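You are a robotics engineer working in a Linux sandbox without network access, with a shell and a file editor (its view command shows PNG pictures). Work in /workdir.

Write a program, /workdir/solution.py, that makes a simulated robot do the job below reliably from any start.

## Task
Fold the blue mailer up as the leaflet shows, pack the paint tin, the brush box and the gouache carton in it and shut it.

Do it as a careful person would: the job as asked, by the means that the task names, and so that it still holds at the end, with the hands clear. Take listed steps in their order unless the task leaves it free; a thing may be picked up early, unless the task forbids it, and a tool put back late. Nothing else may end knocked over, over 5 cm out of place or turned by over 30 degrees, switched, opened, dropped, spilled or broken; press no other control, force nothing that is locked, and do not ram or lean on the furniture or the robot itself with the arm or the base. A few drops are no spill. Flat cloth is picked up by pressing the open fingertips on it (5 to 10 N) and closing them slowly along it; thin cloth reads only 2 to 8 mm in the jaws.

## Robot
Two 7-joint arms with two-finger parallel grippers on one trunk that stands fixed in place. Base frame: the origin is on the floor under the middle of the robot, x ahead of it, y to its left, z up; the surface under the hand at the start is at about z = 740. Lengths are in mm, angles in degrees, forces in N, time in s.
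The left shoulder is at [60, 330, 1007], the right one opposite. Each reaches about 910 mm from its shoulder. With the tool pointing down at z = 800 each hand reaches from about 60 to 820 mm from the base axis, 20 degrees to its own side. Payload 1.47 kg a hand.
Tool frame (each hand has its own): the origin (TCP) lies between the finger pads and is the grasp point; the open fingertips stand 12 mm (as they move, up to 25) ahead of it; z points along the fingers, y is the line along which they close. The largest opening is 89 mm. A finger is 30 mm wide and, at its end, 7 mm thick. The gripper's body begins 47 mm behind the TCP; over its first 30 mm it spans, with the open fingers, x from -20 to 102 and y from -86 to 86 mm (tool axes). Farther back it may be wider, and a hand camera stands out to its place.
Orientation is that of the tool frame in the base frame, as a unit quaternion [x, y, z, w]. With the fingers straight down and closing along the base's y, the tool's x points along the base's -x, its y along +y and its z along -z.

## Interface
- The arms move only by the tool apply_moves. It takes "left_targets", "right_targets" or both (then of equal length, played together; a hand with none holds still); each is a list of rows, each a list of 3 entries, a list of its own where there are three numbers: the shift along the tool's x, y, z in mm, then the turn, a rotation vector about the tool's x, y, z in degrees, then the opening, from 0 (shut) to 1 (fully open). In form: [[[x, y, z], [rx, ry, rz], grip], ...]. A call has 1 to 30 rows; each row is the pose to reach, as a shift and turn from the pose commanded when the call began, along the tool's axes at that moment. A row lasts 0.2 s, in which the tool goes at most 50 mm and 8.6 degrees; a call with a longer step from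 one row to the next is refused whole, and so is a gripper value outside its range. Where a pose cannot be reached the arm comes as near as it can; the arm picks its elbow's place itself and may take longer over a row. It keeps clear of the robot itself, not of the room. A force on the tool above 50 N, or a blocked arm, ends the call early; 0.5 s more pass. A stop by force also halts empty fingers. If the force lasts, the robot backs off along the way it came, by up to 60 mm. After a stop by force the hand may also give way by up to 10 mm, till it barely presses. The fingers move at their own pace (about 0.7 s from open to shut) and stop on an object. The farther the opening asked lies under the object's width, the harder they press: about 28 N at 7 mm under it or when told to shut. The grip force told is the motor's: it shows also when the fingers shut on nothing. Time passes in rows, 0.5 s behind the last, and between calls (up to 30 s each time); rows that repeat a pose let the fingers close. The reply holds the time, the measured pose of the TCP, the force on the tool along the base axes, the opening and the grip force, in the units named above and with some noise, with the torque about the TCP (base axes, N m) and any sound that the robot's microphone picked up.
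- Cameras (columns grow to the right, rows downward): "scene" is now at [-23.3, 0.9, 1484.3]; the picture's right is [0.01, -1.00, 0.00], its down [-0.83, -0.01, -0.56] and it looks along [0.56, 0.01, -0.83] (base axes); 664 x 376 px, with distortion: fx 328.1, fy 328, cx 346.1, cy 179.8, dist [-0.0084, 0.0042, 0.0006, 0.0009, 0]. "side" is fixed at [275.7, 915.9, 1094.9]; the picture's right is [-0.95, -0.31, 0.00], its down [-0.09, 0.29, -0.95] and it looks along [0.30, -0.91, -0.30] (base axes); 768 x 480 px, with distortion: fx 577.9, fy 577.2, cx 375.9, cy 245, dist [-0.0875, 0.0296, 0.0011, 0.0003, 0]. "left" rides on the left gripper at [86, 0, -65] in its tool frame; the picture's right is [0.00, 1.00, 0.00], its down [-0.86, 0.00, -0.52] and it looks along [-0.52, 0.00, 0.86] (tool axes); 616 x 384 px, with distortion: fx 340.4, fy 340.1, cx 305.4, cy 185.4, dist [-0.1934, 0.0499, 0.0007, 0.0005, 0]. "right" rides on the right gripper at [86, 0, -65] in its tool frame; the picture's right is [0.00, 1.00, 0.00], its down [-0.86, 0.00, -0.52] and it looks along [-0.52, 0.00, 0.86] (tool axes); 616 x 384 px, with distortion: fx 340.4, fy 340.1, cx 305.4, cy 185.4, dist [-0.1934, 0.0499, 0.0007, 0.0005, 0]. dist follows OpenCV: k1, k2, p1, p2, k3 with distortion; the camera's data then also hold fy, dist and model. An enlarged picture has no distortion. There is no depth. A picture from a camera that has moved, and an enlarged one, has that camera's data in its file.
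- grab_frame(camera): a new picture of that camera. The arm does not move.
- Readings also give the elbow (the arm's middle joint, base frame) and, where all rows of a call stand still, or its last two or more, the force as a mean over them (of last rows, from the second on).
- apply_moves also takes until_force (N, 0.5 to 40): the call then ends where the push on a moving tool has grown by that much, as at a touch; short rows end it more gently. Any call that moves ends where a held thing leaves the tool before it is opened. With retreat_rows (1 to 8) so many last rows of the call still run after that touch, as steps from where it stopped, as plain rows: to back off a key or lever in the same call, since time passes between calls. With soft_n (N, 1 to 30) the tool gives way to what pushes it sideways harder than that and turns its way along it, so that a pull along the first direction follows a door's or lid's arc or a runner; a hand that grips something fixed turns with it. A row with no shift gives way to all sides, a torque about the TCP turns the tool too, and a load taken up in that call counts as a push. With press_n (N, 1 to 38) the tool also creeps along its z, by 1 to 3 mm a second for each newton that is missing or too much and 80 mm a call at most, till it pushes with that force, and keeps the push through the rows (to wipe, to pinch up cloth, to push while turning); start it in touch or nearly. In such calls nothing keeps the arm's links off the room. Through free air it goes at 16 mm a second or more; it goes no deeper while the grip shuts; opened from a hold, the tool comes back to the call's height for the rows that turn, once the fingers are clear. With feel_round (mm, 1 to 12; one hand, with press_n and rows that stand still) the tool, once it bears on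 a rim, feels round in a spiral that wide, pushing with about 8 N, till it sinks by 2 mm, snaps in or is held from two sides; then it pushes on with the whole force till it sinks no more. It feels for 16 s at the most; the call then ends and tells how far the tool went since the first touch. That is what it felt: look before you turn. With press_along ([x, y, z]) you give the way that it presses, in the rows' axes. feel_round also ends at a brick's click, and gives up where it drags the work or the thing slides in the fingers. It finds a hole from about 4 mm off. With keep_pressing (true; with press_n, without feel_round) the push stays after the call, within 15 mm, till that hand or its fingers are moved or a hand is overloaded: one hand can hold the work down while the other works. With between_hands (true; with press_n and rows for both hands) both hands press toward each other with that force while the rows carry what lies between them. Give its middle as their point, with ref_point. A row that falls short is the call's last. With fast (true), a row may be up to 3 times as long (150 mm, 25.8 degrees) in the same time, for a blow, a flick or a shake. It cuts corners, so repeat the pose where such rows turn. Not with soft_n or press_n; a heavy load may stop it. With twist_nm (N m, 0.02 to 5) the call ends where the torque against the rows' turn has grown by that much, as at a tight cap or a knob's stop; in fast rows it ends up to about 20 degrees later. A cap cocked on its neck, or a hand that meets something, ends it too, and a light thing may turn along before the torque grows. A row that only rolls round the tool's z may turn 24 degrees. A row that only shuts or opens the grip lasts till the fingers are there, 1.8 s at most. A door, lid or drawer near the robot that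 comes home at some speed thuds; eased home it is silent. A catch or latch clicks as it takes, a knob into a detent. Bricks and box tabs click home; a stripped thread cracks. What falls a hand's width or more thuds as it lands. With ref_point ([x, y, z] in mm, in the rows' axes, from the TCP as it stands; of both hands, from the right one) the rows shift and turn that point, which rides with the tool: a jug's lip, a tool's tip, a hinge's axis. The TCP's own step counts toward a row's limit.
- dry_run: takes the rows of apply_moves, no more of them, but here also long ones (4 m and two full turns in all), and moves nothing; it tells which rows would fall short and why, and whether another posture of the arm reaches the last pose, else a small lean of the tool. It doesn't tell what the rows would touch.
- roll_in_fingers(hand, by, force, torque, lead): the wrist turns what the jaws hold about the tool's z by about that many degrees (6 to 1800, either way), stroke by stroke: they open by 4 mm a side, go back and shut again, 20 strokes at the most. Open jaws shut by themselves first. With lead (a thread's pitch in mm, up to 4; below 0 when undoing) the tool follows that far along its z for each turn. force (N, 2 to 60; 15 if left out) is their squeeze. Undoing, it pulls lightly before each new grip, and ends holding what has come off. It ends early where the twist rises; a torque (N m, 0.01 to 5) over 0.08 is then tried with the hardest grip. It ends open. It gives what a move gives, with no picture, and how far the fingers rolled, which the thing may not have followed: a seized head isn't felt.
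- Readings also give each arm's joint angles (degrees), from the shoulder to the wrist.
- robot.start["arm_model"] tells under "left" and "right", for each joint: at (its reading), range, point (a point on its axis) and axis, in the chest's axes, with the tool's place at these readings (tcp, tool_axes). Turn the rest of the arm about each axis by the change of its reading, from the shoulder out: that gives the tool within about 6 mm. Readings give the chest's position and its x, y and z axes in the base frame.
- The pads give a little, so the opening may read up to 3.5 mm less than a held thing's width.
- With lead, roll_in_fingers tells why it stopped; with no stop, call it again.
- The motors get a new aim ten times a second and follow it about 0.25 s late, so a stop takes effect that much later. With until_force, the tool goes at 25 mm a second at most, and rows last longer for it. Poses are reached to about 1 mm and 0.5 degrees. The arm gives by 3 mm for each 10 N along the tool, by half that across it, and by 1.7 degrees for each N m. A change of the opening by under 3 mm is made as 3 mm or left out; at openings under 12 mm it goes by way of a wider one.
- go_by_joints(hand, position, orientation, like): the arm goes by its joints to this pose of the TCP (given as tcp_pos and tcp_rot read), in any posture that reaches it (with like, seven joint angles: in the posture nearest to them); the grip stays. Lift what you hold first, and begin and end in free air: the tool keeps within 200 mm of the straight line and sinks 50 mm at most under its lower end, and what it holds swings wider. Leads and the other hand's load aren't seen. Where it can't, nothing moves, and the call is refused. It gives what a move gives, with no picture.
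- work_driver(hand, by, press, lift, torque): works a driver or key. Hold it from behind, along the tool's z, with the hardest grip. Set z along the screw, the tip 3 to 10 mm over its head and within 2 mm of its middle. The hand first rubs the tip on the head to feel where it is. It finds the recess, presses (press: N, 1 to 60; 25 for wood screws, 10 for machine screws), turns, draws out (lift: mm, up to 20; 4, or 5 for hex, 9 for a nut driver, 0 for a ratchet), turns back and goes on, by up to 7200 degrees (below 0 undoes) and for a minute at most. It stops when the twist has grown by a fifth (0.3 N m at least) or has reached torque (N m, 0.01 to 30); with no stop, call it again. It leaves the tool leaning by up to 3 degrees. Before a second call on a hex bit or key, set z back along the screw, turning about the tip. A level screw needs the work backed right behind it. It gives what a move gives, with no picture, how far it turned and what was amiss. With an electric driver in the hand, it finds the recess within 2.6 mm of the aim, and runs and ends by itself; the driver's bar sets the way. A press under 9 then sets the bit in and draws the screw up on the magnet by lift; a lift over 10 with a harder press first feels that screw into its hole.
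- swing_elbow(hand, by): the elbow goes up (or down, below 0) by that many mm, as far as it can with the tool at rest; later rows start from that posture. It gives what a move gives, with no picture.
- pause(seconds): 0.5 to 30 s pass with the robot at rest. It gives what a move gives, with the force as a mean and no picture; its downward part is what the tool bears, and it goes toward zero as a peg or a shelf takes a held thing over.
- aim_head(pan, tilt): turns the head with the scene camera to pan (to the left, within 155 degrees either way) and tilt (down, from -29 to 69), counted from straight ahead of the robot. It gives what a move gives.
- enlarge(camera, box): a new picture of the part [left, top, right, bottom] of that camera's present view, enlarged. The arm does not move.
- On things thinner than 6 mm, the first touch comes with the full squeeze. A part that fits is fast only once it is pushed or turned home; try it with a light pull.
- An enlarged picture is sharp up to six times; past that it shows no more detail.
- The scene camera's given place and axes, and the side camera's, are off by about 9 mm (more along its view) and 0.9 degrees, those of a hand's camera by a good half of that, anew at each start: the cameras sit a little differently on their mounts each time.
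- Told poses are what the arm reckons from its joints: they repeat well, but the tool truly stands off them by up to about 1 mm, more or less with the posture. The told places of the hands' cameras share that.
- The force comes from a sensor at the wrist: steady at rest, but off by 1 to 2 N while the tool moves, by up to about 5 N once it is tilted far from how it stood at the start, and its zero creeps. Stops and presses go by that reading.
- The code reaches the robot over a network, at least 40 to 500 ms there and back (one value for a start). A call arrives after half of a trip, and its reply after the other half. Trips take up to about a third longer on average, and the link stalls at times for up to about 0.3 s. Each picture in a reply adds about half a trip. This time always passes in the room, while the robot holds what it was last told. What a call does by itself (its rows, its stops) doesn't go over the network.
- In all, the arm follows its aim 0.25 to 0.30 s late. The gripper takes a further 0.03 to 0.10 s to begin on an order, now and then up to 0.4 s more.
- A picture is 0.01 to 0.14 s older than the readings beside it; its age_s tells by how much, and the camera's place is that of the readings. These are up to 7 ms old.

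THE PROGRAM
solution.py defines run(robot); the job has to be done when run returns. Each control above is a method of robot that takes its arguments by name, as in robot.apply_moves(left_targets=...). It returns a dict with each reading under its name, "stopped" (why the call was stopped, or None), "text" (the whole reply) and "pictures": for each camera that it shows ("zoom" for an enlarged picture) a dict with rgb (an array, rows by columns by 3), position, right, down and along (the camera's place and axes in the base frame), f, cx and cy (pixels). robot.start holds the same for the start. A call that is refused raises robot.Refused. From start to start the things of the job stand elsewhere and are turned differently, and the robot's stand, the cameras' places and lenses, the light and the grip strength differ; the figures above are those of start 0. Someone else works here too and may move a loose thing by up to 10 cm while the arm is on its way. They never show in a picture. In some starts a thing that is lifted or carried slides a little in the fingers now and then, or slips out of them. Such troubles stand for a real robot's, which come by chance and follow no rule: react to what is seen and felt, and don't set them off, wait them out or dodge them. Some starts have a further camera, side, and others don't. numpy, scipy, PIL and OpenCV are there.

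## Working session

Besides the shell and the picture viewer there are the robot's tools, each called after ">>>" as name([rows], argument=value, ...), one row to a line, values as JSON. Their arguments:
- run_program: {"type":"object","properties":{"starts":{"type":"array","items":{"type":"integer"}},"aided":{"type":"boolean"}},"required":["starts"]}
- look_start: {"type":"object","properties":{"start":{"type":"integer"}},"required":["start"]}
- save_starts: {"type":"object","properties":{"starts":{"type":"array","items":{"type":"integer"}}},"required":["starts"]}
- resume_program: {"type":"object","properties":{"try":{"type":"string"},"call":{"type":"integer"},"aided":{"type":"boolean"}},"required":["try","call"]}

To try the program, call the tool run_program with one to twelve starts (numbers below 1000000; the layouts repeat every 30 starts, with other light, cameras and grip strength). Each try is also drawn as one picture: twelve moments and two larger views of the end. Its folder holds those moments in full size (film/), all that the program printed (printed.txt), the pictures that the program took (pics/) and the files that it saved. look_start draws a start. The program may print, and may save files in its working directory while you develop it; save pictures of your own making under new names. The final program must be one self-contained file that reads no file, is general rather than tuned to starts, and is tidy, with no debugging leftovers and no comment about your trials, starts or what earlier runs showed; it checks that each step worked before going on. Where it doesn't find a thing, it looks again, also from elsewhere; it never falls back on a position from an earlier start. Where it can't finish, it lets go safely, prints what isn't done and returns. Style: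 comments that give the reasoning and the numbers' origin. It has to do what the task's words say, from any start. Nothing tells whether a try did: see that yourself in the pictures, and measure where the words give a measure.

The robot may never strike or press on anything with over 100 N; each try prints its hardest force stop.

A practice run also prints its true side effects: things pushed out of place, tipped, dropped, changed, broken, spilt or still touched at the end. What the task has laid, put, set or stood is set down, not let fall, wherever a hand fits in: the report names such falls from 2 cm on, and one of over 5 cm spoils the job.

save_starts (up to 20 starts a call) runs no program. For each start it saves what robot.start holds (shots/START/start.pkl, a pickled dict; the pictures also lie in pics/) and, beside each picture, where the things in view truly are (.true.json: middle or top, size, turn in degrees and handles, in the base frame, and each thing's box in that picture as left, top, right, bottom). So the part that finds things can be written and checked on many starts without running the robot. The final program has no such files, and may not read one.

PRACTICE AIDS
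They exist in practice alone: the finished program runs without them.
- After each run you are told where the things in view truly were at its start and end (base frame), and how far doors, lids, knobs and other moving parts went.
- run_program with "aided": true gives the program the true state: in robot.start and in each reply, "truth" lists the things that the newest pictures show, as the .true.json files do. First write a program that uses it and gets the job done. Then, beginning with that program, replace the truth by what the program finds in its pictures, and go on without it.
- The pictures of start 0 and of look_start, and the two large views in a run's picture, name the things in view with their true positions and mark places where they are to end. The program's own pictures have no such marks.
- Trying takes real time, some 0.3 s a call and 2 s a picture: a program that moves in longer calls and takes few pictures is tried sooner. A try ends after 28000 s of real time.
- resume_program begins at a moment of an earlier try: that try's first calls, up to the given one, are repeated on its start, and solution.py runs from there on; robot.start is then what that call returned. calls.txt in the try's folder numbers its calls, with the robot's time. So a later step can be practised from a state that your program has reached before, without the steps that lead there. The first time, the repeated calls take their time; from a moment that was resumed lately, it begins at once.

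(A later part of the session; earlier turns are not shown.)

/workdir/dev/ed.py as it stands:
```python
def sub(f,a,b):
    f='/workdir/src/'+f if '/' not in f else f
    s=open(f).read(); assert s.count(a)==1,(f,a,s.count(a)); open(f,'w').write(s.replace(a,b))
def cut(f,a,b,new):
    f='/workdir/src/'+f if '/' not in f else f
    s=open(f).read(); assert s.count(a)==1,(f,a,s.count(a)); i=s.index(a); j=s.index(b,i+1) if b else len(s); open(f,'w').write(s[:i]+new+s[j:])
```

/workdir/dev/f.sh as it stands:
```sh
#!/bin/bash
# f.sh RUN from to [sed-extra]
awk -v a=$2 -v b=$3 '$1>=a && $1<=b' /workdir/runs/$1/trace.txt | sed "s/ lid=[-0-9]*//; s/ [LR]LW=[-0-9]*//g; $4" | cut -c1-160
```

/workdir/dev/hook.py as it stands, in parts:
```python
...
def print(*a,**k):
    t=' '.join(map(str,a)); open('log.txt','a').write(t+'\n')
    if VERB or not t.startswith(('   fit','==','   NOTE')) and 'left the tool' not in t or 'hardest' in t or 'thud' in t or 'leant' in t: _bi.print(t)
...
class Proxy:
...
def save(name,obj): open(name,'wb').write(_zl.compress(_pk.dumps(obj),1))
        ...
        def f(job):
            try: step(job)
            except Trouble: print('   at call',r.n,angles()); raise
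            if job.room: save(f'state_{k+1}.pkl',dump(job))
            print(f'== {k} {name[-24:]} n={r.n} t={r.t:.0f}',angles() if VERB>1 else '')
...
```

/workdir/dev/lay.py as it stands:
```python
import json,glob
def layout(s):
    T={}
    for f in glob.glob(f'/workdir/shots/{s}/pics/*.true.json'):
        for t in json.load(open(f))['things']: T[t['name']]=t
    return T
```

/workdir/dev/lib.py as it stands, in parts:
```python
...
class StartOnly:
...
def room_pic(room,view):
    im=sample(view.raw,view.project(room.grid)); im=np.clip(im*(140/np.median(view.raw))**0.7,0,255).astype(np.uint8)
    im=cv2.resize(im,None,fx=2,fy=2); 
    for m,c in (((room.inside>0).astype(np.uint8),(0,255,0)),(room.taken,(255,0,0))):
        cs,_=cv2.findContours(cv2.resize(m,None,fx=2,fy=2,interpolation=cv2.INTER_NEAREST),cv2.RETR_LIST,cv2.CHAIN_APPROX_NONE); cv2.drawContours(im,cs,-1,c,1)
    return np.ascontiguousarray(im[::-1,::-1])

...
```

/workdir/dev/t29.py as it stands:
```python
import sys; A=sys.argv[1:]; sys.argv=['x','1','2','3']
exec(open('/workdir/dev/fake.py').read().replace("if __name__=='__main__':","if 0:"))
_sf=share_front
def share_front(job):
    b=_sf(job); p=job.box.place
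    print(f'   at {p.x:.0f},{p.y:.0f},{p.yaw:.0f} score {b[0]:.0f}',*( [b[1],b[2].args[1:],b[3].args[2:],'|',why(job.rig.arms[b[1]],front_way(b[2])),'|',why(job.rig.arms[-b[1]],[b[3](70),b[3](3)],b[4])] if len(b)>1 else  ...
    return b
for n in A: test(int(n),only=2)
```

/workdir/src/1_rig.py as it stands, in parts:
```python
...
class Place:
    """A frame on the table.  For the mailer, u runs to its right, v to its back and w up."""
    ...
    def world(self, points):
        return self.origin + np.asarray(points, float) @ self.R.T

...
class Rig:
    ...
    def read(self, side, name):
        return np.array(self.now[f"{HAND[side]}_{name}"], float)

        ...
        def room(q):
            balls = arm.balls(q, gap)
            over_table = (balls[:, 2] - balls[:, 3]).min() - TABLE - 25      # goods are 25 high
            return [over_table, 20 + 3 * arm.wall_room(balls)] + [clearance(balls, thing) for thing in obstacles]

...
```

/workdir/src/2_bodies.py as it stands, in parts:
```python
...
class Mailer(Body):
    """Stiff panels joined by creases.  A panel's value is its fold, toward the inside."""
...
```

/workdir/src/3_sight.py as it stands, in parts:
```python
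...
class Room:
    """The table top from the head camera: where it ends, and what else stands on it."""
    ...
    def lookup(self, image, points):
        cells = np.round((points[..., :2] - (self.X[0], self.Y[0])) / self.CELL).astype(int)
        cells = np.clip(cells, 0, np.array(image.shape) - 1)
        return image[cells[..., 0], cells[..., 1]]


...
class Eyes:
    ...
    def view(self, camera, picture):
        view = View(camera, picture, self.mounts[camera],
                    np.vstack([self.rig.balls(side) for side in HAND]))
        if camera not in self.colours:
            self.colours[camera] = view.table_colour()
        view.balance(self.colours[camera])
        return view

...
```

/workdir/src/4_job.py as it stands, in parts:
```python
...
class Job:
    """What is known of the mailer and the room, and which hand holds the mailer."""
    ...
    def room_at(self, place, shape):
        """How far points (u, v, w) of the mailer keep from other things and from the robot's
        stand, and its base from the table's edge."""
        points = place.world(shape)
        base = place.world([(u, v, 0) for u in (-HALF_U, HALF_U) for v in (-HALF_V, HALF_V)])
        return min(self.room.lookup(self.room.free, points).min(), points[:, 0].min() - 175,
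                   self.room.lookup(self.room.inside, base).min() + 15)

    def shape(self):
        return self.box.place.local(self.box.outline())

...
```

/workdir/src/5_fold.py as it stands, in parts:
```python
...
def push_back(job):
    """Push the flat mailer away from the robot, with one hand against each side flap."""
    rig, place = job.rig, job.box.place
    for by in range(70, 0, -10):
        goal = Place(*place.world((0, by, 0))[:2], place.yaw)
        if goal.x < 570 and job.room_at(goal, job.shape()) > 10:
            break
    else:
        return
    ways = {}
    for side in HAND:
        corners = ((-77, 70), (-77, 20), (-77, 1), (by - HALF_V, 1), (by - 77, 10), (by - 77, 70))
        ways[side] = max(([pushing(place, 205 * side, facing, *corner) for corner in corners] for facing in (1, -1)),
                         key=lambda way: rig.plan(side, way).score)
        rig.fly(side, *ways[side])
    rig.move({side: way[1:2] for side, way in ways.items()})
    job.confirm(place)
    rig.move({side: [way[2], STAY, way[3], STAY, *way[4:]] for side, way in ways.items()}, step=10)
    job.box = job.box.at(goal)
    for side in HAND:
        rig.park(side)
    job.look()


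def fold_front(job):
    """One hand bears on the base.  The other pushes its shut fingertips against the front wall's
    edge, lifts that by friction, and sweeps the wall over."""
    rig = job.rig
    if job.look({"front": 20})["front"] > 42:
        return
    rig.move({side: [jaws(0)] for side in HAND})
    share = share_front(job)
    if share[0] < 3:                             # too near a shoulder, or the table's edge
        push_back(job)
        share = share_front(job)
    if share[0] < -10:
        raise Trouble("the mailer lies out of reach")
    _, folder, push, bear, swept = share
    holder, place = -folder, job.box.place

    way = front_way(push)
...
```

```bash
cd /workdir; cat > /tmp/e.py <<'E'
exec(open('/workdir/dev/ed.py').read())
sub('5_fold.py','for by in range(70, 0, -10):','for by in range(100, 0, -10):')
sub('5_fold.py','if share[0] < 3:  ','if share[0] < 7:  ')
E
python3 /tmp/e.py; export OMP_NUM_THREADS=1; (python3 dev/t29.py 17 23 24 > /tmp/a0 2>&1 & python3 dev/t29.py 26 28 > /tmp/a1 2>&1; wait); cat /tmp/a0 /tmp/a1 | cut -c1-220;  dev/mk.sh dev "VERB=0; TRIES=3"
```

```text
   at 405,244,-82 score 4 -1 (45, 1) (90, 8, 1) | score 7 jnt4 10 elb 165 swing -33 wall 514 | score 8 jnt2 68 elb 82 swing 25 wall 113 apart 2
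   at 405,244,-82 score 4 -1 (45, 1) (90, 8, 1) | score 7 jnt4 10 elb 165 swing -33 wall 514 | score 8 jnt2 68 elb 82 swing 25 wall 113 apart 2
17 | t=69 cpu=5 |  | ding up the front wall: {arm: -1}
   at 345,241,-103 score -65 -1 (-45, 1) (90, 8, 1) | score -9 jnt7 -1 elb 161 swing -70 wall 619 | score -57 jnt2 54 elb 71 swing 50 wall 53 apart -22
   at 442,219,-103 score 18 1 (45, -1) (-45, 25, -1) | score 20 jnt2 81 elb 96 swing -15 wall 53 | score 20 jnt4 63 elb 116 swing 1 wall 531 apart 18
23 | t=87 cpu=7 | 
   at 391,235,-81 score -11 -1 (45, 1) (90, 8, 1) | score 7 jnt4 8 elb 166 swing 25 wall 502 | score 5 jnt2 71 elb 87 swing 25 wall 73 apart 1
   at 490,251,-81 score 18 1 (-45, -1) (-45, 25, -1) | score 20 jnt2 65 elb 65 swing -14 wall 73 | score 20 jnt4 67 elb 113 swing 1 wall 687 apart 20
24 | t=88 cpu=7 |  | ding up the front wall: {jnt: 5}
   at 382,194,-82 score -31 -1 (45, 1) (90, 8, 1) | score 11 jnt4 12 elb 163 swing 21 wall 464 | score 5 jnt2 69 elb 97 swing 50 wall 103 apart 2
   at 481,208,-82 score 18 1 (-45, -1) (-45, 25, -1) | score 20 jnt2 74 elb 81 swing -15 wall 103 | score 20 jnt4 64 elb 115 swing 1 wall 651 apart 29
26 | t=93 cpu=6 |  | ding up the front wall: {jnt: 2}
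   at 427,207,-105 score -31 -1 (-45, 1) (90, 8, 1) | score 4 jnt4 7 elb 167 swing 36 wall 596 | score 10 jnt2 62 elb 66 swing 0 wall 98 apart 2
   at 475,194,-105 score 13 1 (-45, -1) (-45, 25, -1) | score 20 jnt2 64 elb 66 swing -14 wall 98 | score 15 jnt4 75 elb 105 swing 25 wall 590 apart 9
28 | t=89 cpu=8 | 
```

```bash
cd /workdir; cat > dev/t30.py <<'E'
exec(open('/workdir/dev/lib.py').read())
n=int(sys.argv[1]); r=StartOnly(n); job=Job(r); m=layout(n)['blue mailer']; job.box=Mailer(*m['centre'][:2],m['yaw']); v=job.eyes.view('scene',r.start['pictures']['scene']); job.room=Room([v],job.box)
p=job.box.place
for by in range(0,110,10):
    g=Place(*p.world((0,by,0))[:2],p.yaw); P=g.world(job.shape()); f=job.room.lookup(job.room.free,P); print(by,round(job.room_at(g,job.shape())),P[f.argmin()],f.min(),P[:,0].min())
Image.fromarray(room_pic(job.room,v)).save('view/m.png')
E
python3 dev/t30.py 17
```

```text
0 16 [702.6 346.8 743. ] 15.984499 262.29323316961813
10 10 [729.3 228.6 743. ] 10.0 272.1959138570338
20 -5 [739.2 230.  743. ] -5.0 282.09859454444955
30 -15 [749.1 231.4 743. ] -15.0 292.00127523186524
40 -25 [749.4 301.1 743. ] -24.984497 301.903955919281
50 -20 [737.2 375.5 743. ] -20.0 311.80663660669666
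60 -16 [747.1 376.9 743. ] -15.984499 321.70931729411234
70 -15 [741.7 378.7 743. ] -15.0 331.6119979815281
80 -15 [734.2 377.6 743. ] -15.0 341.51467866894376
90 -15 [728.3 364.9 743. ] -15.0 351.4173593563595
100 -25 [738.2 366.3 743. ] -24.984497 361.3200400437752
```

View /workdir/view/m.png

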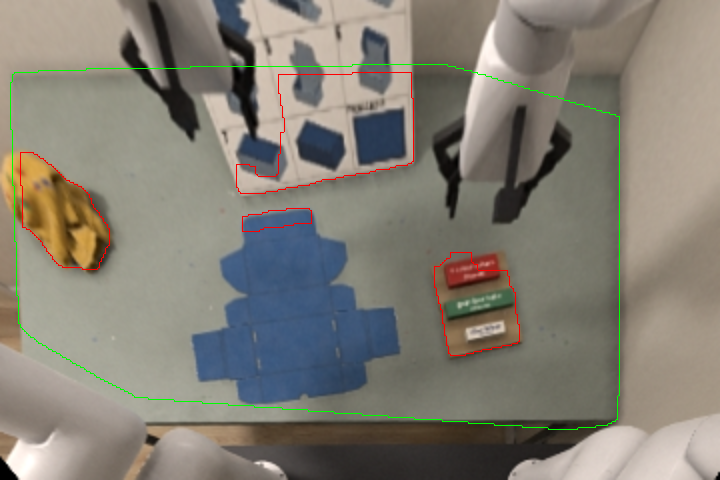

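>>> run_program(starts=[24,6,4,17,21,14], aided=true)

```text
start 24: the program ran to its end; ended at 868 s after 376 calls; force stops 1, the hardest at 50 N; side effects: none; picture: runs/080_start24/film.png
truly, at the start (base frame, mm): blue mailer middle [391.0, 235.0, 741.0], turned -81.0 degrees; paint tin middle [578.0, -125.0, 757.0], turned -7.0 degrees; blue mailer inside top [395.0, 235.0, 743.0], turned -81.0 degrees; brush box middle [569.0, -202.0, 757.0], turned -7.0 degrees; gouache carton middle [561.0, -268.0, 757.0], turned -7.0 degrees; blue mailer right outer wall middle [412.0, 98.0, 741.0], turned to 0.0 degrees (shut 90.0, open 0.0); blue mailer right back ear middle [504.0, 123.0, 741.0], turned to 0.0 degrees (shut 90.0, open 0.0); blue mailer back wall middle [487.0, 249.0, 741.0], turned to -0.0 degrees (shut 90.0, open 0.0); blue mailer right wall top middle [418.0, 61.0, 741.0], turned to 0.0 degrees (shut 90.0, open 0.0); blue mailer right front ear middle [317.0, 94.0, 741.0], turned to -0.0 degrees (shut 90.0, open 0.0); blue mailer right inner wall middle [424.0, 24.0, 741.0], turned to 0.0 degrees (shut 90.0, open 0.0); blue mailer front wall middle [297.0, 220.0, 741.0], turned to 0.0 degrees (shut 90.0, open 0.0); blue mailer right lid wing middle [598.0, 147.0, 741.0], turned to 0.0 degrees (shut 90.0, open 0.0); blue mailer lid middle [580.0, 263.0, 741.0], turned to -0.0 degrees (shut 90.0, open 0.0); blue mailer left back ear middle [466.0, 375.0, 741.0], turned to 0.0 degrees (shut 90.0, open 0.0); blue mailer left outer wall middle [371.0, 371.0, 741.0], turned to 0.0 degrees (shut 90.0, open 0.0)
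truly, at the end (base frame, mm): blue mailer middle [450.0, 142.0, 741.0], turned -93.0 degrees; paint tin middle [449.0, 143.0, 751.0], turned -93.0 degrees; blue mailer inside top [454.0, 141.0, 743.0], turned -93.0 degrees; brush box middle [450.0, 141.0, 767.0], turned -93.0 degrees; gouache carton middle [449.0, 144.0, 783.0], turned 87.0 degrees; blue mailer left wall top middle [457.0, 242.0, 810.0], turned to 93.1 degrees (shut 90.0, open 0.0); blue mailer left front ear middle [422.0, 244.0, 775.0], turned to 89.5 degrees (shut 90.0, open 0.0); blue mailer left outer wall middle [457.0, 245.0, 776.0], turned to 89.6 degrees (shut 90.0, open 0.0); blue mailer left lid wing middle [457.0, 234.0, 782.0], turned to 89.2 degrees (shut 90.0, open 0.0); blue mailer left inner wall middle [456.0, 238.0, 776.0], turned to 86.3 degrees (shut 90.0, open 0.0); goods board middle [570.0, -194.0, 744.0], turned -7.0 degrees; blue mailer left back ear middle [490.0, 239.0, 774.0], turned to 89.6 degrees (shut 90.0, open 0.0); blue mailer lid middle [451.0, 142.0, 808.0], turned to 91.1 degrees (shut 90.0, open 0.0); blue mailer right wall top middle [444.0, 42.0, 811.0], turned to 88.9 degrees (shut 90.0, open 0.0); blue mailer front wall middle [389.0, 145.0, 776.0], turned to 89.3 degrees (shut 90.0, open 0.0); blue mailer tuck flap middle [392.0, 145.0, 775.0], turned to 88.5 degrees (shut 90.0, open 0.0)
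truly, parts that move: blue mailer right outer wall turns from 90 (shut) to 0 (open) degrees: 0 at the start, 0 to 90.3 on the way, 89.6 at the end; blue mailer right back ear turns from 90 (shut) to 0 (open) degrees: 0 at the start, -28.9 to 136.3 on the way, 89.6 at the end; blue mailer back wall turns from 90 (shut) to 0 (open) degrees: -0 at the start, -0 to 100.6 on the way, 91.1 at the end; blue mailer right wall top turns from 90 (shut) to 0 (open) degrees: 0 at the start, -0.1 to 90.9 on the way, 88.9 at the end; blue mailer right front ear turns from 90 (shut) to 0 (open) degrees: -0 at the start, -0.1 to 142.9 on the way, 89.5 at the end; blue mailer right inner wall turns from 90 (shut) to 0 (open) degrees: 0 at the start, 0 to 110.8 on the way, 90.5 at the end; blue mailer front wall turns from 90 (shut) to 0 (open) degrees: 0 at the start, 0 to 98.7 on the way, 89.3 at the end; blue mailer right lid wing turns from 90 (shut) to 0 (open) degrees: 0 at the start, -4.4 to 172 on the way, 89.2 at the end
   WALL 2 -15
   STOP 46 stopped in row 15 (right hand): the force on the tool passed its limit at 50 N (the readings are from after the stop); the command
   at call 46 FW=97
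Trouble in folding up the front wall: stopped in row 15 (right hand): the force on the tool passed its limit at 50 N (the readings are from after the stop); the commanded pose is now the measured one.
The mailer is folded, packed and shut.
BW=91 FW=89 LBE=90 LFE=90 LIW=86 LLW=89 LOW=90 LWT=93 RBE=90 RFE=90 RIW=90 RLW=89 ROW=90 RWT=89 TF=88 lid=91

start 6: the program ran to its end; ended at 805 s after 390 calls; force stops 0; side effects: none; picture: runs/080_start6/film.png
truly, at the start (base frame, mm): blue mailer middle [481.0, 225.0, 741.0], turned -81.0 degrees; paint tin middle [537.0, -127.0, 757.0], turned -58.0 degrees; blue mailer inside top [485.0, 226.0, 743.0], turned -81.0 degrees; brush box middle [471.0, -168.0, 757.0], turned -58.0 degrees; gouache carton middle [414.0, -204.0, 757.0], turned -58.0 degrees; goods board middle [477.0, -164.0, 744.0], turned -58.0 degrees; blue mailer front wall middle [386.0, 210.0, 741.0], turned to 0.0 degrees (shut 90.0, open 0.0); blue mailer left front ear middle [368.0, 337.0, 741.0], turned to -0.0 degrees (shut 90.0, open 0.0); blue mailer left outer wall middle [460.0, 361.0, 741.0], turned to 0.0 degrees (shut 90.0, open 0.0); blue mailer right front ear middle [407.0, 85.0, 741.0], turned to -0.0 degrees (shut 90.0, open 0.0); blue mailer left wall top middle [454.0, 399.0, 741.0], turned to 0.0 degrees (shut 90.0, open 0.0); blue mailer back wall middle [576.0, 240.0, 741.0], turned to -0.0 degrees (shut 90.0, open 0.0); blue mailer right outer wall middle [502.0, 89.0, 741.0], turned to 0.0 degrees (shut 90.0, open 0.0); blue mailer right inner wall middle [513.0, 14.0, 741.0], turned to 0.0 degrees (shut 90.0, open 0.0); blue mailer left back ear middle [555.0, 365.0, 741.0], turned to 0.0 degrees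 (shut 90.0, open 0.0); blue mailer left inner wall middle [448.0, 436.0, 741.0], turned to 0.0 degrees (shut 90.0, open 0.0)
truly, at the end (base frame, mm): blue mailer middle [450.0, 139.0, 741.0], turned -93.0 degrees; paint tin middle [449.0, 139.0, 751.0], turned -92.0 degrees; blue mailer inside top [454.0, 139.0, 743.0], turned -93.0 degrees; brush box middle [450.0, 141.0, 767.0], turned -92.0 degrees; gouache carton middle [449.0, 140.0, 783.0], turned -92.0 degrees; blue mailer left wall top middle [455.0, 239.0, 810.0], turned to 92.1 degrees (shut 90.0, open 0.0); goods board middle [477.0, -164.0, 744.0], turned -58.0 degrees; blue mailer left front ear middle [420.0, 241.0, 775.0], turned to 89.5 degrees (shut 90.0, open 0.0); blue mailer left outer wall middle [455.0, 243.0, 776.0], turned to 89.6 degrees (shut 90.0, open 0.0); blue mailer left lid wing middle [455.0, 231.0, 782.0], turned to 89.2 degrees (shut 90.0, open 0.0); blue mailer left inner wall middle [454.0, 235.0, 776.0], turned to 87.3 degrees (shut 90.0, open 0.0); blue mailer left back ear middle [488.0, 238.0, 774.0], turned to 89.6 degrees (shut 90.0, open 0.0); blue mailer lid middle [450.0, 139.0, 808.0], turned to 91.1 degrees (shut 90.0, open 0.0); blue mailer right wall top middle [446.0, 39.0, 810.0], turned to 90.8 degrees (shut 90.0, open 0.0); blue mailer front wall middle [388.0, 142.0, 776.0], turned to 89.3 degrees (shut 90.0, open 0.0); blue mailer tuck flap middle [391.0, 142.0, 775.0], turned to 88.5 degrees (shut 90.0, open 0.0)
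truly, parts that move: blue mailer front wall turns from 90 (shut) to 0 (open) degrees: 0 at the start, 0 to 103.4 on the way, 89.3 at the end; blue mailer left front ear turns from 90 (shut) to 0 (open) degrees: -0 at the start, -0 to 137.8 on the way, 89.5 at the end; blue mailer left outer wall turns from 90 (shut) to 0 (open) degrees: 0 at the start, 0 to 90 on the way, 89.6 at the end; blue mailer right front ear turns from 90 (shut) to 0 (open) degrees: -0 at the start, -0.1 to 135.8 on the way, 89.5 at the end; blue mailer left wall top turns from 90 (shut) to 0 (open) degrees: 0 at the start, 0 to 98.1 on the way, 92.1 at the end; blue mailer back wall turns from 90 (shut) to 0 (open) degrees: -0 at the start, -0 to 98.6 on the way, 91.1 at the end; blue mailer right outer wall turns from 90 (shut) to 0 (open) degrees: 0 at the start, 0 to 90.3 on the way, 89.6 at the end; blue mailer right inner wall turns from 90 (shut) to 0 (open) degrees: 0 at the start, 0 to 104.1 on the way, 88.6 at the end
   WALL 2 -15
   at call 46 
Trouble in folding up the front wall: the front wall stands at 2 degrees only.
The mailer is folded, packed and shut.
BW=91 FW=89 LBE=90 LFE=90 LIW=87 LLW=89 LOW=90 LWT=92 RBE=90 RFE=90 RIW=89 RLW=89 ROW=90 RWT=91 TF=88 lid=91

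start 4: the program ran to its end; ended at 846 s after 363 calls; force stops 0; side effects: none; picture: runs/080_start4/film.png
truly, at the start (base frame, mm): blue mailer middle [595.0, 258.0, 741.0], turned -88.0 degrees; paint tin middle [517.0, -137.0, 757.0], turned 2.0 degrees; blue mailer inside top [599.0, 258.0, 743.0], turned -88.0 degrees; brush box middle [520.0, -215.0, 757.0], turned 2.0 degrees; gouache carton middle [523.0, -282.0, 757.0], turned 2.0 degrees; blue mailer front wall middle [499.0, 255.0, 741.0], turned to 0.0 degrees (shut 90.0, open 0.0); blue mailer right front ear middle [505.0, 127.0, 741.0], turned to -0.0 degrees (shut 90.0, open 0.0); goods board middle [520.0, -207.0, 744.0], turned 2.0 degrees; blue mailer right outer wall middle [600.0, 120.0, 741.0], turned to 0.0 degrees (shut 90.0, open 0.0); blue mailer right wall top middle [601.0, 82.0, 741.0], turned to 0.0 degrees (shut 90.0, open 0.0); blue mailer left front ear middle [496.0, 382.0, 741.0], turned to -0.0 degrees (shut 90.0, open 0.0); blue mailer right inner wall middle [602.0, 45.0, 741.0], turned to 0.0 degrees (shut 90.0, open 0.0); blue mailer left outer wall middle [591.0, 396.0, 741.0], turned to 0.0 degrees (shut 90.0, open 0.0); blue mailer right back ear middle [694.0, 133.0, 741.0], turned to 0.0 degrees (shut 90.0, open 0.0); blue mailer back wall middle [691.0, 261.0, 741.0], turned to -0.0 degrees (shut 90.0, open 0.0); blue mailer left wall top middle [590.0, 434.0, 741.0], turned to 0.0 degrees (shut 90.0, open 0.0)
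truly, at the end (base frame, mm): blue mailer middle [452.0, 143.0, 741.0], turned -94.0 degrees; paint tin middle [451.0, 145.0, 751.0], turned 86.0 degrees; blue mailer inside top [456.0, 143.0, 743.0], turned -94.0 degrees; brush box middle [451.0, 148.0, 767.0], turned 86.0 degrees; gouache carton middle [451.0, 146.0, 783.0], turned 86.0 degrees; goods board middle [520.0, -207.0, 744.0], turned 2.0 degrees; blue mailer left wall top middle [459.0, 243.0, 810.0], turned to 92.6 degrees (shut 90.0, open 0.0); blue mailer left front ear middle [425.0, 245.0, 775.0], turned to 89.5 degrees (shut 90.0, open 0.0); blue mailer left outer wall middle [459.0, 246.0, 776.0], turned to 89.6 degrees (shut 90.0, open 0.0); blue mailer left lid wing middle [459.0, 235.0, 782.0], turned to 90.1 degrees (shut 90.0, open 0.0); blue mailer left inner wall middle [459.0, 239.0, 776.0], turned to 86.8 degrees (shut 90.0, open 0.0); blue mailer left back ear middle [492.0, 241.0, 774.0], turned to 89.6 degrees (shut 90.0, open 0.0); blue mailer lid middle [453.0, 143.0, 808.0], turned to 91.1 degrees (shut 90.0, open 0.0); blue mailer front wall middle [390.0, 147.0, 776.0], turned to 89.3 degrees (shut 90.0, open 0.0); blue mailer tuck flap middle [393.0, 147.0, 775.0], turned to 88.5 degrees (shut 90.0, open 0.0); blue mailer right wall top middle [446.0, 43.0, 811.0], turned to 89.5 degrees (shut 90.0, open 0.0)
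truly, parts that move: blue mailer front wall turns from 90 (shut) to 0 (open) degrees: 0 at the start, 0 to 102.7 on the way, 89.3 at the end; blue mailer right front ear turns from 90 (shut) to 0 (open) degrees: -0 at the start, -0.3 to 138.1 on the way, 89.5 at the end; blue mailer right outer wall turns from 90 (shut) to 0 (open) degrees: 0 at the start, 0 to 90.3 on the way, 89.6 at the end; blue mailer right wall top turns from 90 (shut) to 0 (open) degrees: 0 at the start, 0 to 90.6 on the way, 89.5 at the end; blue mailer left front ear turns from 90 (shut) to 0 (open) degrees: -0 at the start, -0 to 138.2 on the way, 89.5 at the end; blue mailer right inner wall turns from 90 (shut) to 0 (open) degrees: 0 at the start, 0 to 112.1 on the way, 89.9 at the end; blue mailer left outer wall turns from 90 (shut) to 0 (open) degrees: 0 at the start, 0 to 90 on the way, 89.6 at the end; blue mailer right back ear turns from 90 (shut) to 0 (open) degrees: 0 at the start, -29.7 to 138.5 on the way, 89.6 at the end
   WALL 2 -17
The mailer is folded, packed and shut.
BW=91 FW=89 LBE=90 LFE=90 LIW=87 LLW=90 LOW=90 LWT=93 RBE=90 RFE=90 RIW=90 RLW=89 ROW=90 RWT=90 TF=88 lid=91

start 17: the program ran to its end; ended at 753 s after 374 calls; force stops 0; side effects: none; picture: runs/080_start17/film.png
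truly, at the start (base frame, mm): blue mailer middle [405.0, 244.0, 741.0], turned -82.0 degrees; paint tin middle [563.0, -178.0, 757.0], turned -78.0 degrees; blue mailer inside top [409.0, 245.0, 743.0], turned -82.0 degrees; brush box middle [487.0, -194.0, 757.0], turned -78.0 degrees; gouache carton middle [421.0, -208.0, 757.0], turned -78.0 degrees; blue mailer lid middle [594.0, 269.0, 741.0], turned to 0.0 degrees (shut 90.0, open 0.0); blue mailer back wall middle [500.0, 257.0, 741.0], turned to -0.0 degrees (shut 90.0, open 0.0); blue mailer tuck flap middle [684.0, 281.0, 741.0], turned to -0.0 degrees (shut 90.0, open 0.0); blue mailer left lid wing middle [579.0, 386.0, 741.0], turned to 0.0 degrees (shut 90.0, open 0.0); blue mailer right lid wing middle [610.0, 152.0, 741.0], turned to 0.0 degrees (shut 90.0, open 0.0); goods board middle [495.0, -193.0, 744.0], turned -78.0 degrees; blue mailer left back ear middle [482.0, 383.0, 741.0], turned to 0.0 degrees (shut 90.0, open 0.0); blue mailer right back ear middle [515.0, 130.0, 741.0], turned to 0.0 degrees (shut 90.0, open 0.0); blue mailer right inner wall middle [433.0, 33.0, 741.0], turned to 0.0 degrees (shut 90.0, open 0.0); blue mailer right wall top middle [428.0, 70.0, 741.0], turned to 0.0 degrees (shut 90.0, open 0.0); blue mailer left outer wall middle [387.0, 381.0, 741.0], turned to 0.0 degrees (shut 90.0, open 0.0)
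truly, at the end (base frame, mm): blue mailer middle [453.0, 140.0, 741.0], turned -94.0 degrees; paint tin middle [451.0, 140.0, 751.0], turned -94.0 degrees; blue mailer inside top [457.0, 140.0, 743.0], turned -94.0 degrees; brush box middle [452.0, 142.0, 767.0], turned -94.0 degrees; gouache carton middle [452.0, 141.0, 783.0], turned -94.0 degrees; goods board middle [495.0, -193.0, 744.0], turned -78.0 degrees; blue mailer left wall top middle [460.0, 240.0, 810.0], turned to 92.3 degrees (shut 90.0, open 0.0); blue mailer left front ear middle [426.0, 242.0, 775.0], turned to 89.5 degrees (shut 90.0, open 0.0); blue mailer left outer wall middle [460.0, 243.0, 776.0], turned to 89.6 degrees (shut 90.0, open 0.0); blue mailer left lid wing middle [460.0, 232.0, 782.0], turned to 89.2 degrees (shut 90.0, open 0.0); blue mailer left inner wall middle [459.0, 236.0, 776.0], turned to 87.1 degrees (shut 90.0, open 0.0); blue mailer left back ear middle [493.0, 237.0, 774.0], turned to 89.6 degrees (shut 90.0, open 0.0); blue mailer lid middle [453.0, 140.0, 808.0], turned to 91.1 degrees (shut 90.0, open 0.0); blue mailer right wall top middle [446.0, 40.0, 811.0], turned to 88.5 degrees (shut 90.0, open 0.0); blue mailer front wall middle [391.0, 144.0, 776.0], turned to 89.3 degrees (shut 90.0, open 0.0); blue mailer tuck flap middle [394.0, 144.0, 775.0], turned to 88.5 degrees (shut 90.0, open 0.0)
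truly, parts that move: blue mailer lid turns from 90 (shut) to 0 (open) degrees: 0 at the start, -94 to 91.1 on the way, 91.1 at the end; blue mailer back wall turns from 90 (shut) to 0 (open) degrees: -0 at the start, -0 to 93.6 on the way, 91.1 at the end; blue mailer tuck flap turns from 90 (shut) to 0 (open) degrees: -0 at the start, -2.1 to 119.6 on the way, 88.5 at the end; blue mailer left lid wing turns from 90 (shut) to 0 (open) degrees: 0 at the start, -2.3 to 172 on the way, 89.2 at the end; blue mailer right lid wing turns from 90 (shut) to 0 (open) degrees: 0 at the start, -2.1 to 172 on the way, 89.2 at the end; blue mailer left back ear turns from 90 (shut) to 0 (open) degrees: 0 at the start, -45.7 to 139.5 on the way, 89.6 at the end; blue mailer right back ear turns from 90 (shut) to 0 (open) degrees: 0 at the start, -22.3 to 139 on the way, 89.5 at the end; blue mailer right inner wall turns from 90 (shut) to 0 (open) degrees: 0 at the start, 0 to 111.5 on the way, 90.9 at the end
   at call 263 BW=89 FW=90 LBE=90 LFE=90 LIW=87 LOW=90 LWT=92 RBE=90 RFE=90 RIW=90 ROW=90 RWT=89 lid=-56
Trouble in packing the gouache carton: the right hand lost what it held.
The mailer is folded, packed and shut.
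BW=91 FW=89 LBE=90 LFE=90 LIW=87 LLW=89 LOW=90 LWT=92 RBE=90 RFE=90 RIW=91 RLW=89 ROW=90 RWT=88 TF=88 lid=91

start 21: the program ran to its end; ended at 805 s after 377 calls; force stops 0; side effects: none; picture: runs/080_start21/film.png
truly, at the start (base frame, mm): blue mailer middle [383.0, 99.0, 741.0], turned -80.0 degrees; paint tin middle [443.0, -277.0, 757.0], turned -15.0 degrees; blue mailer inside top [387.0, 100.0, 743.0], turned -80.0 degrees; brush box middle [423.0, -352.0, 757.0], turned -15.0 degrees; gouache carton middle [406.0, -417.0, 757.0], turned -15.0 degrees; blue mailer back wall middle [478.0, 115.0, 741.0], turned to -0.0 degrees (shut 90.0, open 0.0); blue mailer right back ear middle [498.0, -11.0, 741.0], turned to 0.0 degrees (shut 90.0, open 0.0); blue mailer lid middle [571.0, 131.0, 741.0], turned to -0.0 degrees (shut 90.0, open 0.0); blue mailer right lid wing middle [591.0, 15.0, 741.0], turned to 0.0 degrees (shut 90.0, open 0.0); blue mailer right outer wall middle [406.0, -37.0, 741.0], turned to 0.0 degrees (shut 90.0, open 0.0); goods board middle [425.0, -345.0, 744.0], turned -15.0 degrees; blue mailer right wall top middle [412.0, -74.0, 741.0], turned to 0.0 degrees (shut 90.0, open 0.0); blue mailer right inner wall middle [419.0, -111.0, 741.0], turned to 0.0 degrees (shut 90.0, open 0.0); blue mailer left back ear middle [455.0, 241.0, 741.0], turned to 0.0 degrees (shut 90.0, open 0.0); blue mailer tuck flap middle [660.0, 146.0, 741.0], turned to -0.0 degrees (shut 90.0, open 0.0); blue mailer left lid wing middle [552.0, 247.0, 741.0], turned to 0.0 degrees (shut 90.0, open 0.0)
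truly, at the end (base frame, mm): blue mailer middle [455.0, 140.0, 741.0], turned -95.0 degrees; paint tin middle [454.0, 139.0, 751.0], turned 85.0 degrees; blue mailer inside top [459.0, 140.0, 743.0], turned -95.0 degrees; brush box middle [456.0, 140.0, 767.0], turned 84.0 degrees; gouache carton middle [455.0, 139.0, 783.0], turned -96.0 degrees; goods board middle [425.0, -345.0, 744.0], turned -15.0 degrees; blue mailer left wall top middle [464.0, 240.0, 810.0], turned to 92.8 degrees (shut 90.0, open 0.0); blue mailer left front ear middle [430.0, 243.0, 775.0], turned to 89.5 degrees (shut 90.0, open 0.0); blue mailer left outer wall middle [464.0, 243.0, 776.0], turned to 89.6 degrees (shut 90.0, open 0.0); blue mailer left lid wing middle [464.0, 232.0, 782.0], turned to 89.2 degrees (shut 90.0, open 0.0); blue mailer left inner wall middle [463.0, 236.0, 776.0], turned to 86.6 degrees (shut 90.0, open 0.0); blue mailer left back ear middle [497.0, 237.0, 774.0], turned to 89.6 degrees (shut 90.0, open 0.0); blue mailer lid middle [455.0, 140.0, 808.0], turned to 91.1 degrees (shut 90.0, open 0.0); yellow painting smock middle [689.0, 682.0, 772.0], its own corners (two of the hem, then the upper outer ends) [[684.0, 761.0, 741.0], [693.0, 689.0, 741.0], [591.0, 633.0, 741.0], [766.0, 737.0, 741.0]], the middle of its top edge [667.0, 599.0, 745.0], 20% lying open; blue mailer right wall top middle [446.0, 40.0, 811.0], turned to 88.3 degrees (shut 90.0, open 0.0); blue mailer front wall middle [393.0, 146.0, 776.0], turned to 89.3 degrees (shut 90.0, open 0.0)
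truly, parts that move: blue mailer back wall turns from 90 (shut) to 0 (open) degrees: -0 at the start, -0 to 92.4 on the way, 91.1 at the end; blue mailer right back ear turns from 90 (shut) to 0 (open) degrees: 0 at the start, -30.2 to 138.4 on the way, 89.5 at the end; blue mailer lid turns from 90 (shut) to 0 (open) degrees: -0 at the start, -93.9 to 91.1 on the way, 91.1 at the end; blue mailer right lid wing turns from 90 (shut) to 0 (open) degrees: 0 at the start, -3.4 to 172 on the way, 89.2 at the end; blue mailer right outer wall turns from 90 (shut) to 0 (open) degrees: 0 at the start, 0 to 90.3 on the way, 89.6 at the end; blue mailer right wall top turns from 90 (shut) to 0 (open) degrees: 0 at the start, 0 to 90.8 on the way, 88.3 at the end; blue mailer right inner wall turns from 90 (shut) to 0 (open) degrees: 0 at the start, 0 to 116 on the way, 91.1 at the end; blue mailer left back ear turns from 90 (shut) to 0 (open) degrees: 0 at the start, -57.5 to 138.5 on the way, 89.6 at the end
   WALL 2 -155
   at call 243 BW=89 FW=90 LBE=90 LFE=90 LIW=86 LLW=-2 LOW=90 LWT=93 RBE=90 RFE=90 RIW=91 ROW=90 RWT=89 lid=-56
Trouble in packing the brush box: the brush box is not where it seemed to be.
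The mailer is folded, packed and shut.
BW=91 FW=89 LBE=90 LFE=90 LIW=87 LLW=89 LOW=90 LWT=93 RBE=90 RFE=90 RIW=91 RLW=89 ROW=90 RWT=88 TF=88 lid=91

start 14: the program ran to its end; ended at 874 s after 371 calls; force stops 0; side effects: none; picture: runs/080_start14/film.png
truly, at the start (base frame, mm): blue mailer middle [429.0, 302.0, 741.0], turned -121.0 degrees; paint tin middle [449.0, -116.0, 757.0], turned -79.0 degrees; blue mailer inside top [433.0, 300.0, 743.0], turned -121.0 degrees; brush box middle [373.0, -131.0, 757.0], turned -79.0 degrees; gouache carton middle [307.0, -144.0, 757.0], turned -79.0 degrees; blue mailer left outer wall middle [501.0, 420.0, 741.0], turned to 0.0 degrees (shut 90.0, open 0.0); blue mailer left wall top middle [521.0, 452.0, 741.0], turned to 0.0 degrees (shut 90.0, open 0.0); blue mailer left back ear middle [577.0, 362.0, 741.0], turned to 0.0 degrees (shut 90.0, open 0.0); blue mailer left inner wall middle [540.0, 484.0, 741.0], turned to 0.0 degrees (shut 90.0, open 0.0); goods board middle [381.0, -130.0, 744.0], turned -79.0 degrees; blue mailer left front ear middle [415.0, 460.0, 741.0], turned to -0.0 degrees (shut 90.0, open 0.0); blue mailer back wall middle [512.0, 252.0, 741.0], turned to -0.0 degrees (shut 90.0, open 0.0); blue mailer left lid wing middle [654.0, 304.0, 741.0], turned to 0.0 degrees (shut 90.0, open 0.0); blue mailer front wall middle [348.0, 351.0, 741.0], turned to 0.0 degrees (shut 90.0, open 0.0); blue mailer lid middle [592.0, 203.0, 741.0], turned to 0.0 degrees (shut 90.0, open 0.0); blue mailer right lid wing middle [532.0, 102.0, 741.0], turned to 0.0 degrees (shut 90.0, open 0.0)
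truly, at the end (base frame, mm): blue mailer middle [457.0, 136.0, 741.0], turned -94.0 degrees; paint tin middle [457.0, 136.0, 751.0], turned -95.0 degrees; blue mailer inside top [461.0, 136.0, 743.0], turned -94.0 degrees; brush box middle [458.0, 137.0, 767.0], turned -95.0 degrees; gouache carton middle [458.0, 138.0, 783.0], turned -95.0 degrees; blue mailer left wall top middle [465.0, 236.0, 810.0], turned to 91.9 degrees (shut 90.0, open 0.0); goods board middle [381.0, -130.0, 744.0], turned -79.0 degrees; blue mailer left front ear middle [431.0, 239.0, 775.0], turned to 89.5 degrees (shut 90.0, open 0.0); blue mailer left outer wall middle [465.0, 240.0, 776.0], turned to 89.6 degrees (shut 90.0, open 0.0); blue mailer left lid wing middle [465.0, 228.0, 782.0], turned to 89.2 degrees (shut 90.0, open 0.0); blue mailer left inner wall middle [465.0, 233.0, 776.0], turned to 87.5 degrees (shut 90.0, open 0.0); blue mailer left back ear middle [498.0, 234.0, 774.0], turned to 89.6 degrees (shut 90.0, open 0.0); blue mailer lid middle [458.0, 136.0, 808.0], turned to 91.1 degrees (shut 90.0, open 0.0); blue mailer right wall top middle [450.0, 37.0, 811.0], turned to 86.1 degrees (shut 90.0, open 0.0); blue mailer front wall middle [396.0, 141.0, 776.0], turned to 89.3 degrees (shut 90.0, open 0.0); blue mailer tuck flap middle [399.0, 141.0, 775.0], turned to 88.5 degrees (shut 90.0, open 0.0)
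truly, parts that move: blue mailer left outer wall turns from 90 (shut) to 0 (open) degrees: 0 at the start, 0 to 90.1 on the way, 89.6 at the end; blue mailer left wall top turns from 90 (shut) to 0 (open) degrees: 0 at the start, 0 to 98.1 on the way, 91.9 at the end; blue mailer left back ear turns from 90 (shut) to 0 (open) degrees: 0 at the start, -56.1 to 140.6 on the way, 89.6 at the end; blue mailer left inner wall turns from 90 (shut) to 0 (open) degrees: 0 at the start, 0 to 109.6 on the way, 87.5 at the end; blue mailer left front ear turns from 90 (shut) to 0 (open) degrees: -0 at the start, -0 to 136 on the way, 89.5 at the end; blue mailer back wall turns from 90 (shut) to 0 (open) degrees: -0 at the start, -0 to 91.1 on the way, 91.1 at the end; blue mailer left lid wing turns from 90 (shut) to 0 (open) degrees: 0 at the start, -3.2 to 172 on the way, 89.2 at the end; blue mailer front wall turns from 90 (shut) to 0 (open) degrees: 0 at the start, 0 to 104.6 on the way, 89.3 at the end
   at call 53 FW=57
Trouble in folding up the back wall: the mailer does not look as it should.
The mailer is folded, packed and shut.
BW=91 FW=89 LBE=90 LFE=90 LIW=88 LLW=89 LOW=90 LWT=92 RBE=90 RFE=90 RIW=93 RLW=89 ROW=90 RWT=86 TF=88 lid=91
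```

```bash
cd /workdir; dev/f.sh 080_start24 38 52; echo; dev/f.sh 080_start6 28 44; echo; dev/f.sh 080_start6 56 70; echo; for s in 4 17 21 14; do grep -E "FW=(3|9|10)[0-9] " runs/080_start$s/trace.txt | head -2 | cut -c1-140; done
```

```text
38 apply 76s |l -41,30,4 F-0,5,22 g0 |r -45,-145,1 F0,0,0 g0 |  @-0,0,1 -0
39 apply 78s |l -41,30,4 F-0,6,26 g0 |r -45,-145,1 F0,0,-0 g0 |  @-0,0,1 -0
40 apply 79s |l -41,30,4 F-0,6,28 g0 |r -45,-145,1 F0,0,0 g0 |  @-0,0,1 -0
41 apply 82s |l -41,30,4 F0,7,28 g0 |r -45,-134,1 F2,-6,3 g0 |  @-0,0,1 -0
42 apply 84s |l -41,30,4 F0,8,28 g0 |r -45,-134,1 F4,-12,6 g0 |  @-0,0,1 -0
43 apply 85s |l -41,30,4 F0,8,29 g0 |r -45,-133,1 F-0,-13,3 g0 |  @-0,0,1 -0
44 apply 87s |l -41,30,4 F0,8,28 g0 |r -45,-133,1 F0,-16,3 g0 |  @-0,0,1 -0
45 apply 92s |l -41,30,4 F0,8,28 g0 |r -45,-121,38 F4,-12,3 g0 | FW=33 @-0,0,1 -0
46 apply 95s |l -41,30,5 F-1,-1,7 g0 |r -46,-57,60 F0,-3,2 g0 | FW=97 @-0,2,1 -0
47 apply 96s |l -41,30,5 F-1,-0,3 g0 |r -46,-57,59 F1,-3,3 g0 | FW=97 @-0,2,1 -0
48 apply 98s |l -41,31,5 F-1,-0,4 g0 |r -46,-86,122 F1,-0,0 g0 | FW=51 @0,3,1 -0
49 apply 99s |l -41,31,5 F-1,-0,4 g0 |r -46,-86,162 F0,-1,0 g0 | FW=51 @0,3,1 -0
50 apply 100s |l -41,31,5 F-1,-0,4 g0 |r -46,-86,162 F1,-1,0 g0 | FW=51 @0,3,1 -0
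51 apply 102s |l -63,50,67 F-0,-0,-0 g0 |r -46,-86,162 F1,-1,0 g0 | FW=51 @0,3,1 -0
52 apply 103s |l -62,48,107 F-0,-1,-0 g0 |r -46,-86,162 F0,-1,0 g0 | FW=51 @0,3,1 -0

28 apply 43s |l -41,30,5 F0,-0,1 g0 |r -45,-145,1 F0,-0,1 g0 |  @-2,-1,1 0
29 apply 44s |l -41,29,5 F1,3,8 g0 |r -45,-145,1 F0,-0,0 g0 |  @-2,-2,1 0
30 apply 46s |l -41,29,4 F-1,2,19 g0 |r -45,-145,1 F0,-0,0 g0 |  @-2,-2,1 0
31 apply 48s |l -41,29,4 F0,6,22 g0 |r -45,-145,1 F0,-0,0 g0 |  @-2,-2,1 0
32 apply 49s |l -41,29,4 F0,5,27 g0 |r -45,-145,1 F0,-0,0 g0 |  @-2,-2,1 0
33 apply 50s |l -41,29,4 F1,7,27 g0 |r -45,-145,1 F0,-0,0 g0 |  @-2,-2,1 0
34 apply 53s |l -41,29,4 F1,7,26 g0 |r -45,-138,1 F6,-12,7 g0 |  @-2,-2,1 0
35 apply 54s |l -41,29,4 F1,8,28 g0 |r -45,-138,1 F-1,-12,3 g0 |  @-2,-2,1 0
36 apply 56s |l -41,29,4 F-1,6,30 g0 |r -45,-138,1 F2,-15,5 g0 |  @-2,-2,1 0
37 apply 57s |l -41,29,4 F1,10,27 g0 |r -45,-138,1 F-0,-16,3 g0 |  @-2,-2,1 0
38 apply 58s |l -41,29,4 F1,8,30 g0 |r -45,-137,1 F-0,-16,4 g0 |  @-2,-2,1 0
39 apply 63s |l -41,29,4 F1,7,30 g0 |r -45,-113,40 F0,-0,0 g0 |  @-2,-2,1 0
40 apply 69s |l -41,28,4 F0,7,30 g0 |r -44,-55,54 F0,-0,0 g0 |  @-2,-2,1 0
41 apply 72s |l -41,28,4 F0,7,30 g0 |r -44,-137,54 F0,-0,0 g0 |  @-2,-2,1 0
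42 apply 73s |l -41,30,72 F-0,-0,0 g0 |r -44,-136,54 F0,-0,0 g0 |  @-2,-4,1 0
43 go_by 75s |r -44,-137,54 F0,-0,0 g0 |  @-2,-4,1 0
44 apply 76s |r -45,-141,104 F-0,-0,0 g0 |  @-2,-4,1 0

56 apply 96s |l -41,30,5 F0,-0,0 g0 |r -45,-145,1 F0,-0,0 g0 |  @-2,-1,1 0
57 apply 98s |l -41,30,4 F-0,3,8 g0 |r -45,-145,1 F0,-0,0 g0 |  @-2,-2,1 0
58 apply 99s |l -41,30,4 F-1,3,20 g0 |r -45,-145,1 F0,-0,0 g0 |  @-2,-2,1 0
59 apply 101s |l -41,30,4 F0,6,22 g0 |r -45,-145,1 F0,-0,0 g0 |  @-2,-2,1 0
60 apply 102s |l -41,30,4 F0,5,28 g0 |r -45,-145,1 F0,-0,0 g0 |  @-2,-2,1 0
61 apply 103s |l -41,30,4 F1,8,26 g0 |r -45,-145,1 F0,-0,0 g0 |  @-2,-2,1 0
62 apply 104s |l -41,30,4 F-1,7,28 g0 |r -45,-145,1 F0,-0,0 g0 |  @-2,-2,1 0
63 apply 107s |l -41,30,4 F-1,8,28 g0 |r -45,-138,1 F6,-12,7 g0 |  @-2,-2,1 0
64 apply 108s |l -41,30,4 F-1,7,28 g0 |r -45,-138,1 F-2,-12,3 g0 |  @-2,-2,1 0
65 apply 110s |l -41,30,4 F1,7,30 g0 |r -45,-138,1 F3,-16,4 g0 |  @-2,-2,1 0
66 apply 111s |l -41,30,4 F-0,8,29 g0 |r -45,-137,1 F-0,-16,3 g0 |  @-2,-2,1 0
67 apply 116s |l -41,30,4 F-0,9,29 g0 |r -45,-124,40 F5,-15,6 g0 | FW=36 @-2,-2,1 0
68 apply 122s |l -41,30,4 F-0,8,30 g0 |r -45,-56,57 F-0,-2,5 g0 | FW=103 @-2,-2,1 0
69 apply 125s |l -41,29,4 F-0,8,30 g0 |r -44,-138,54 F0,-0,0 g0 | FW=56 @-2,-2,1 0
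70 apply 126s |l -42,30,73 F0,-0,0 g0 |r -44,-136,54 F0,-0,0 g0 | FW=56 @-1,-5,2 0

39 apply 76s |l 49,30,3 F-1,8,29 g0 |r 44,-122,40 F6,-16,6 g0 | FW=35 @-1,0,1 0
40 apply 82s |l 49,30,3 F-1,7,29 g0 |r 44,-54,57 F-2,-2,4 g0 | FW=103 @-1,0,1 0
37 apply 65s |l 45,28,3 F0,9,28 g0 |r 44,-124,40 F4,-16,6 g0 | FW=35 @-1,-2,1 0
38 apply 71s |l 45,28,3 F0,8,28 g0 |r 44,-54,57 F0,-1,4 g0 | FW=104 @-1,-2,1 0
37 apply 66s |l 45,29,3 F-0,8,27 g0 |r 45,-122,40 F1,-18,8 g0 | FW=36 @0,-1,1 0
38 apply 72s |l 45,29,3 F-0,7,28 g0 |r 44,-53,57 F1,-2,6 g0 | FW=105 @0,-1,1 0
39 apply 78s |l 48,29,3 F1,9,29 g0 |r 47,-123,43 F1,-11,4 g0 | FW=39 @-0,-2,1 0
40 apply 84s |l 48,29,3 F1,8,29 g0 |r 45,-55,56 F1,-2,4 g0 | FW=105 @-0,-2,1 0
```

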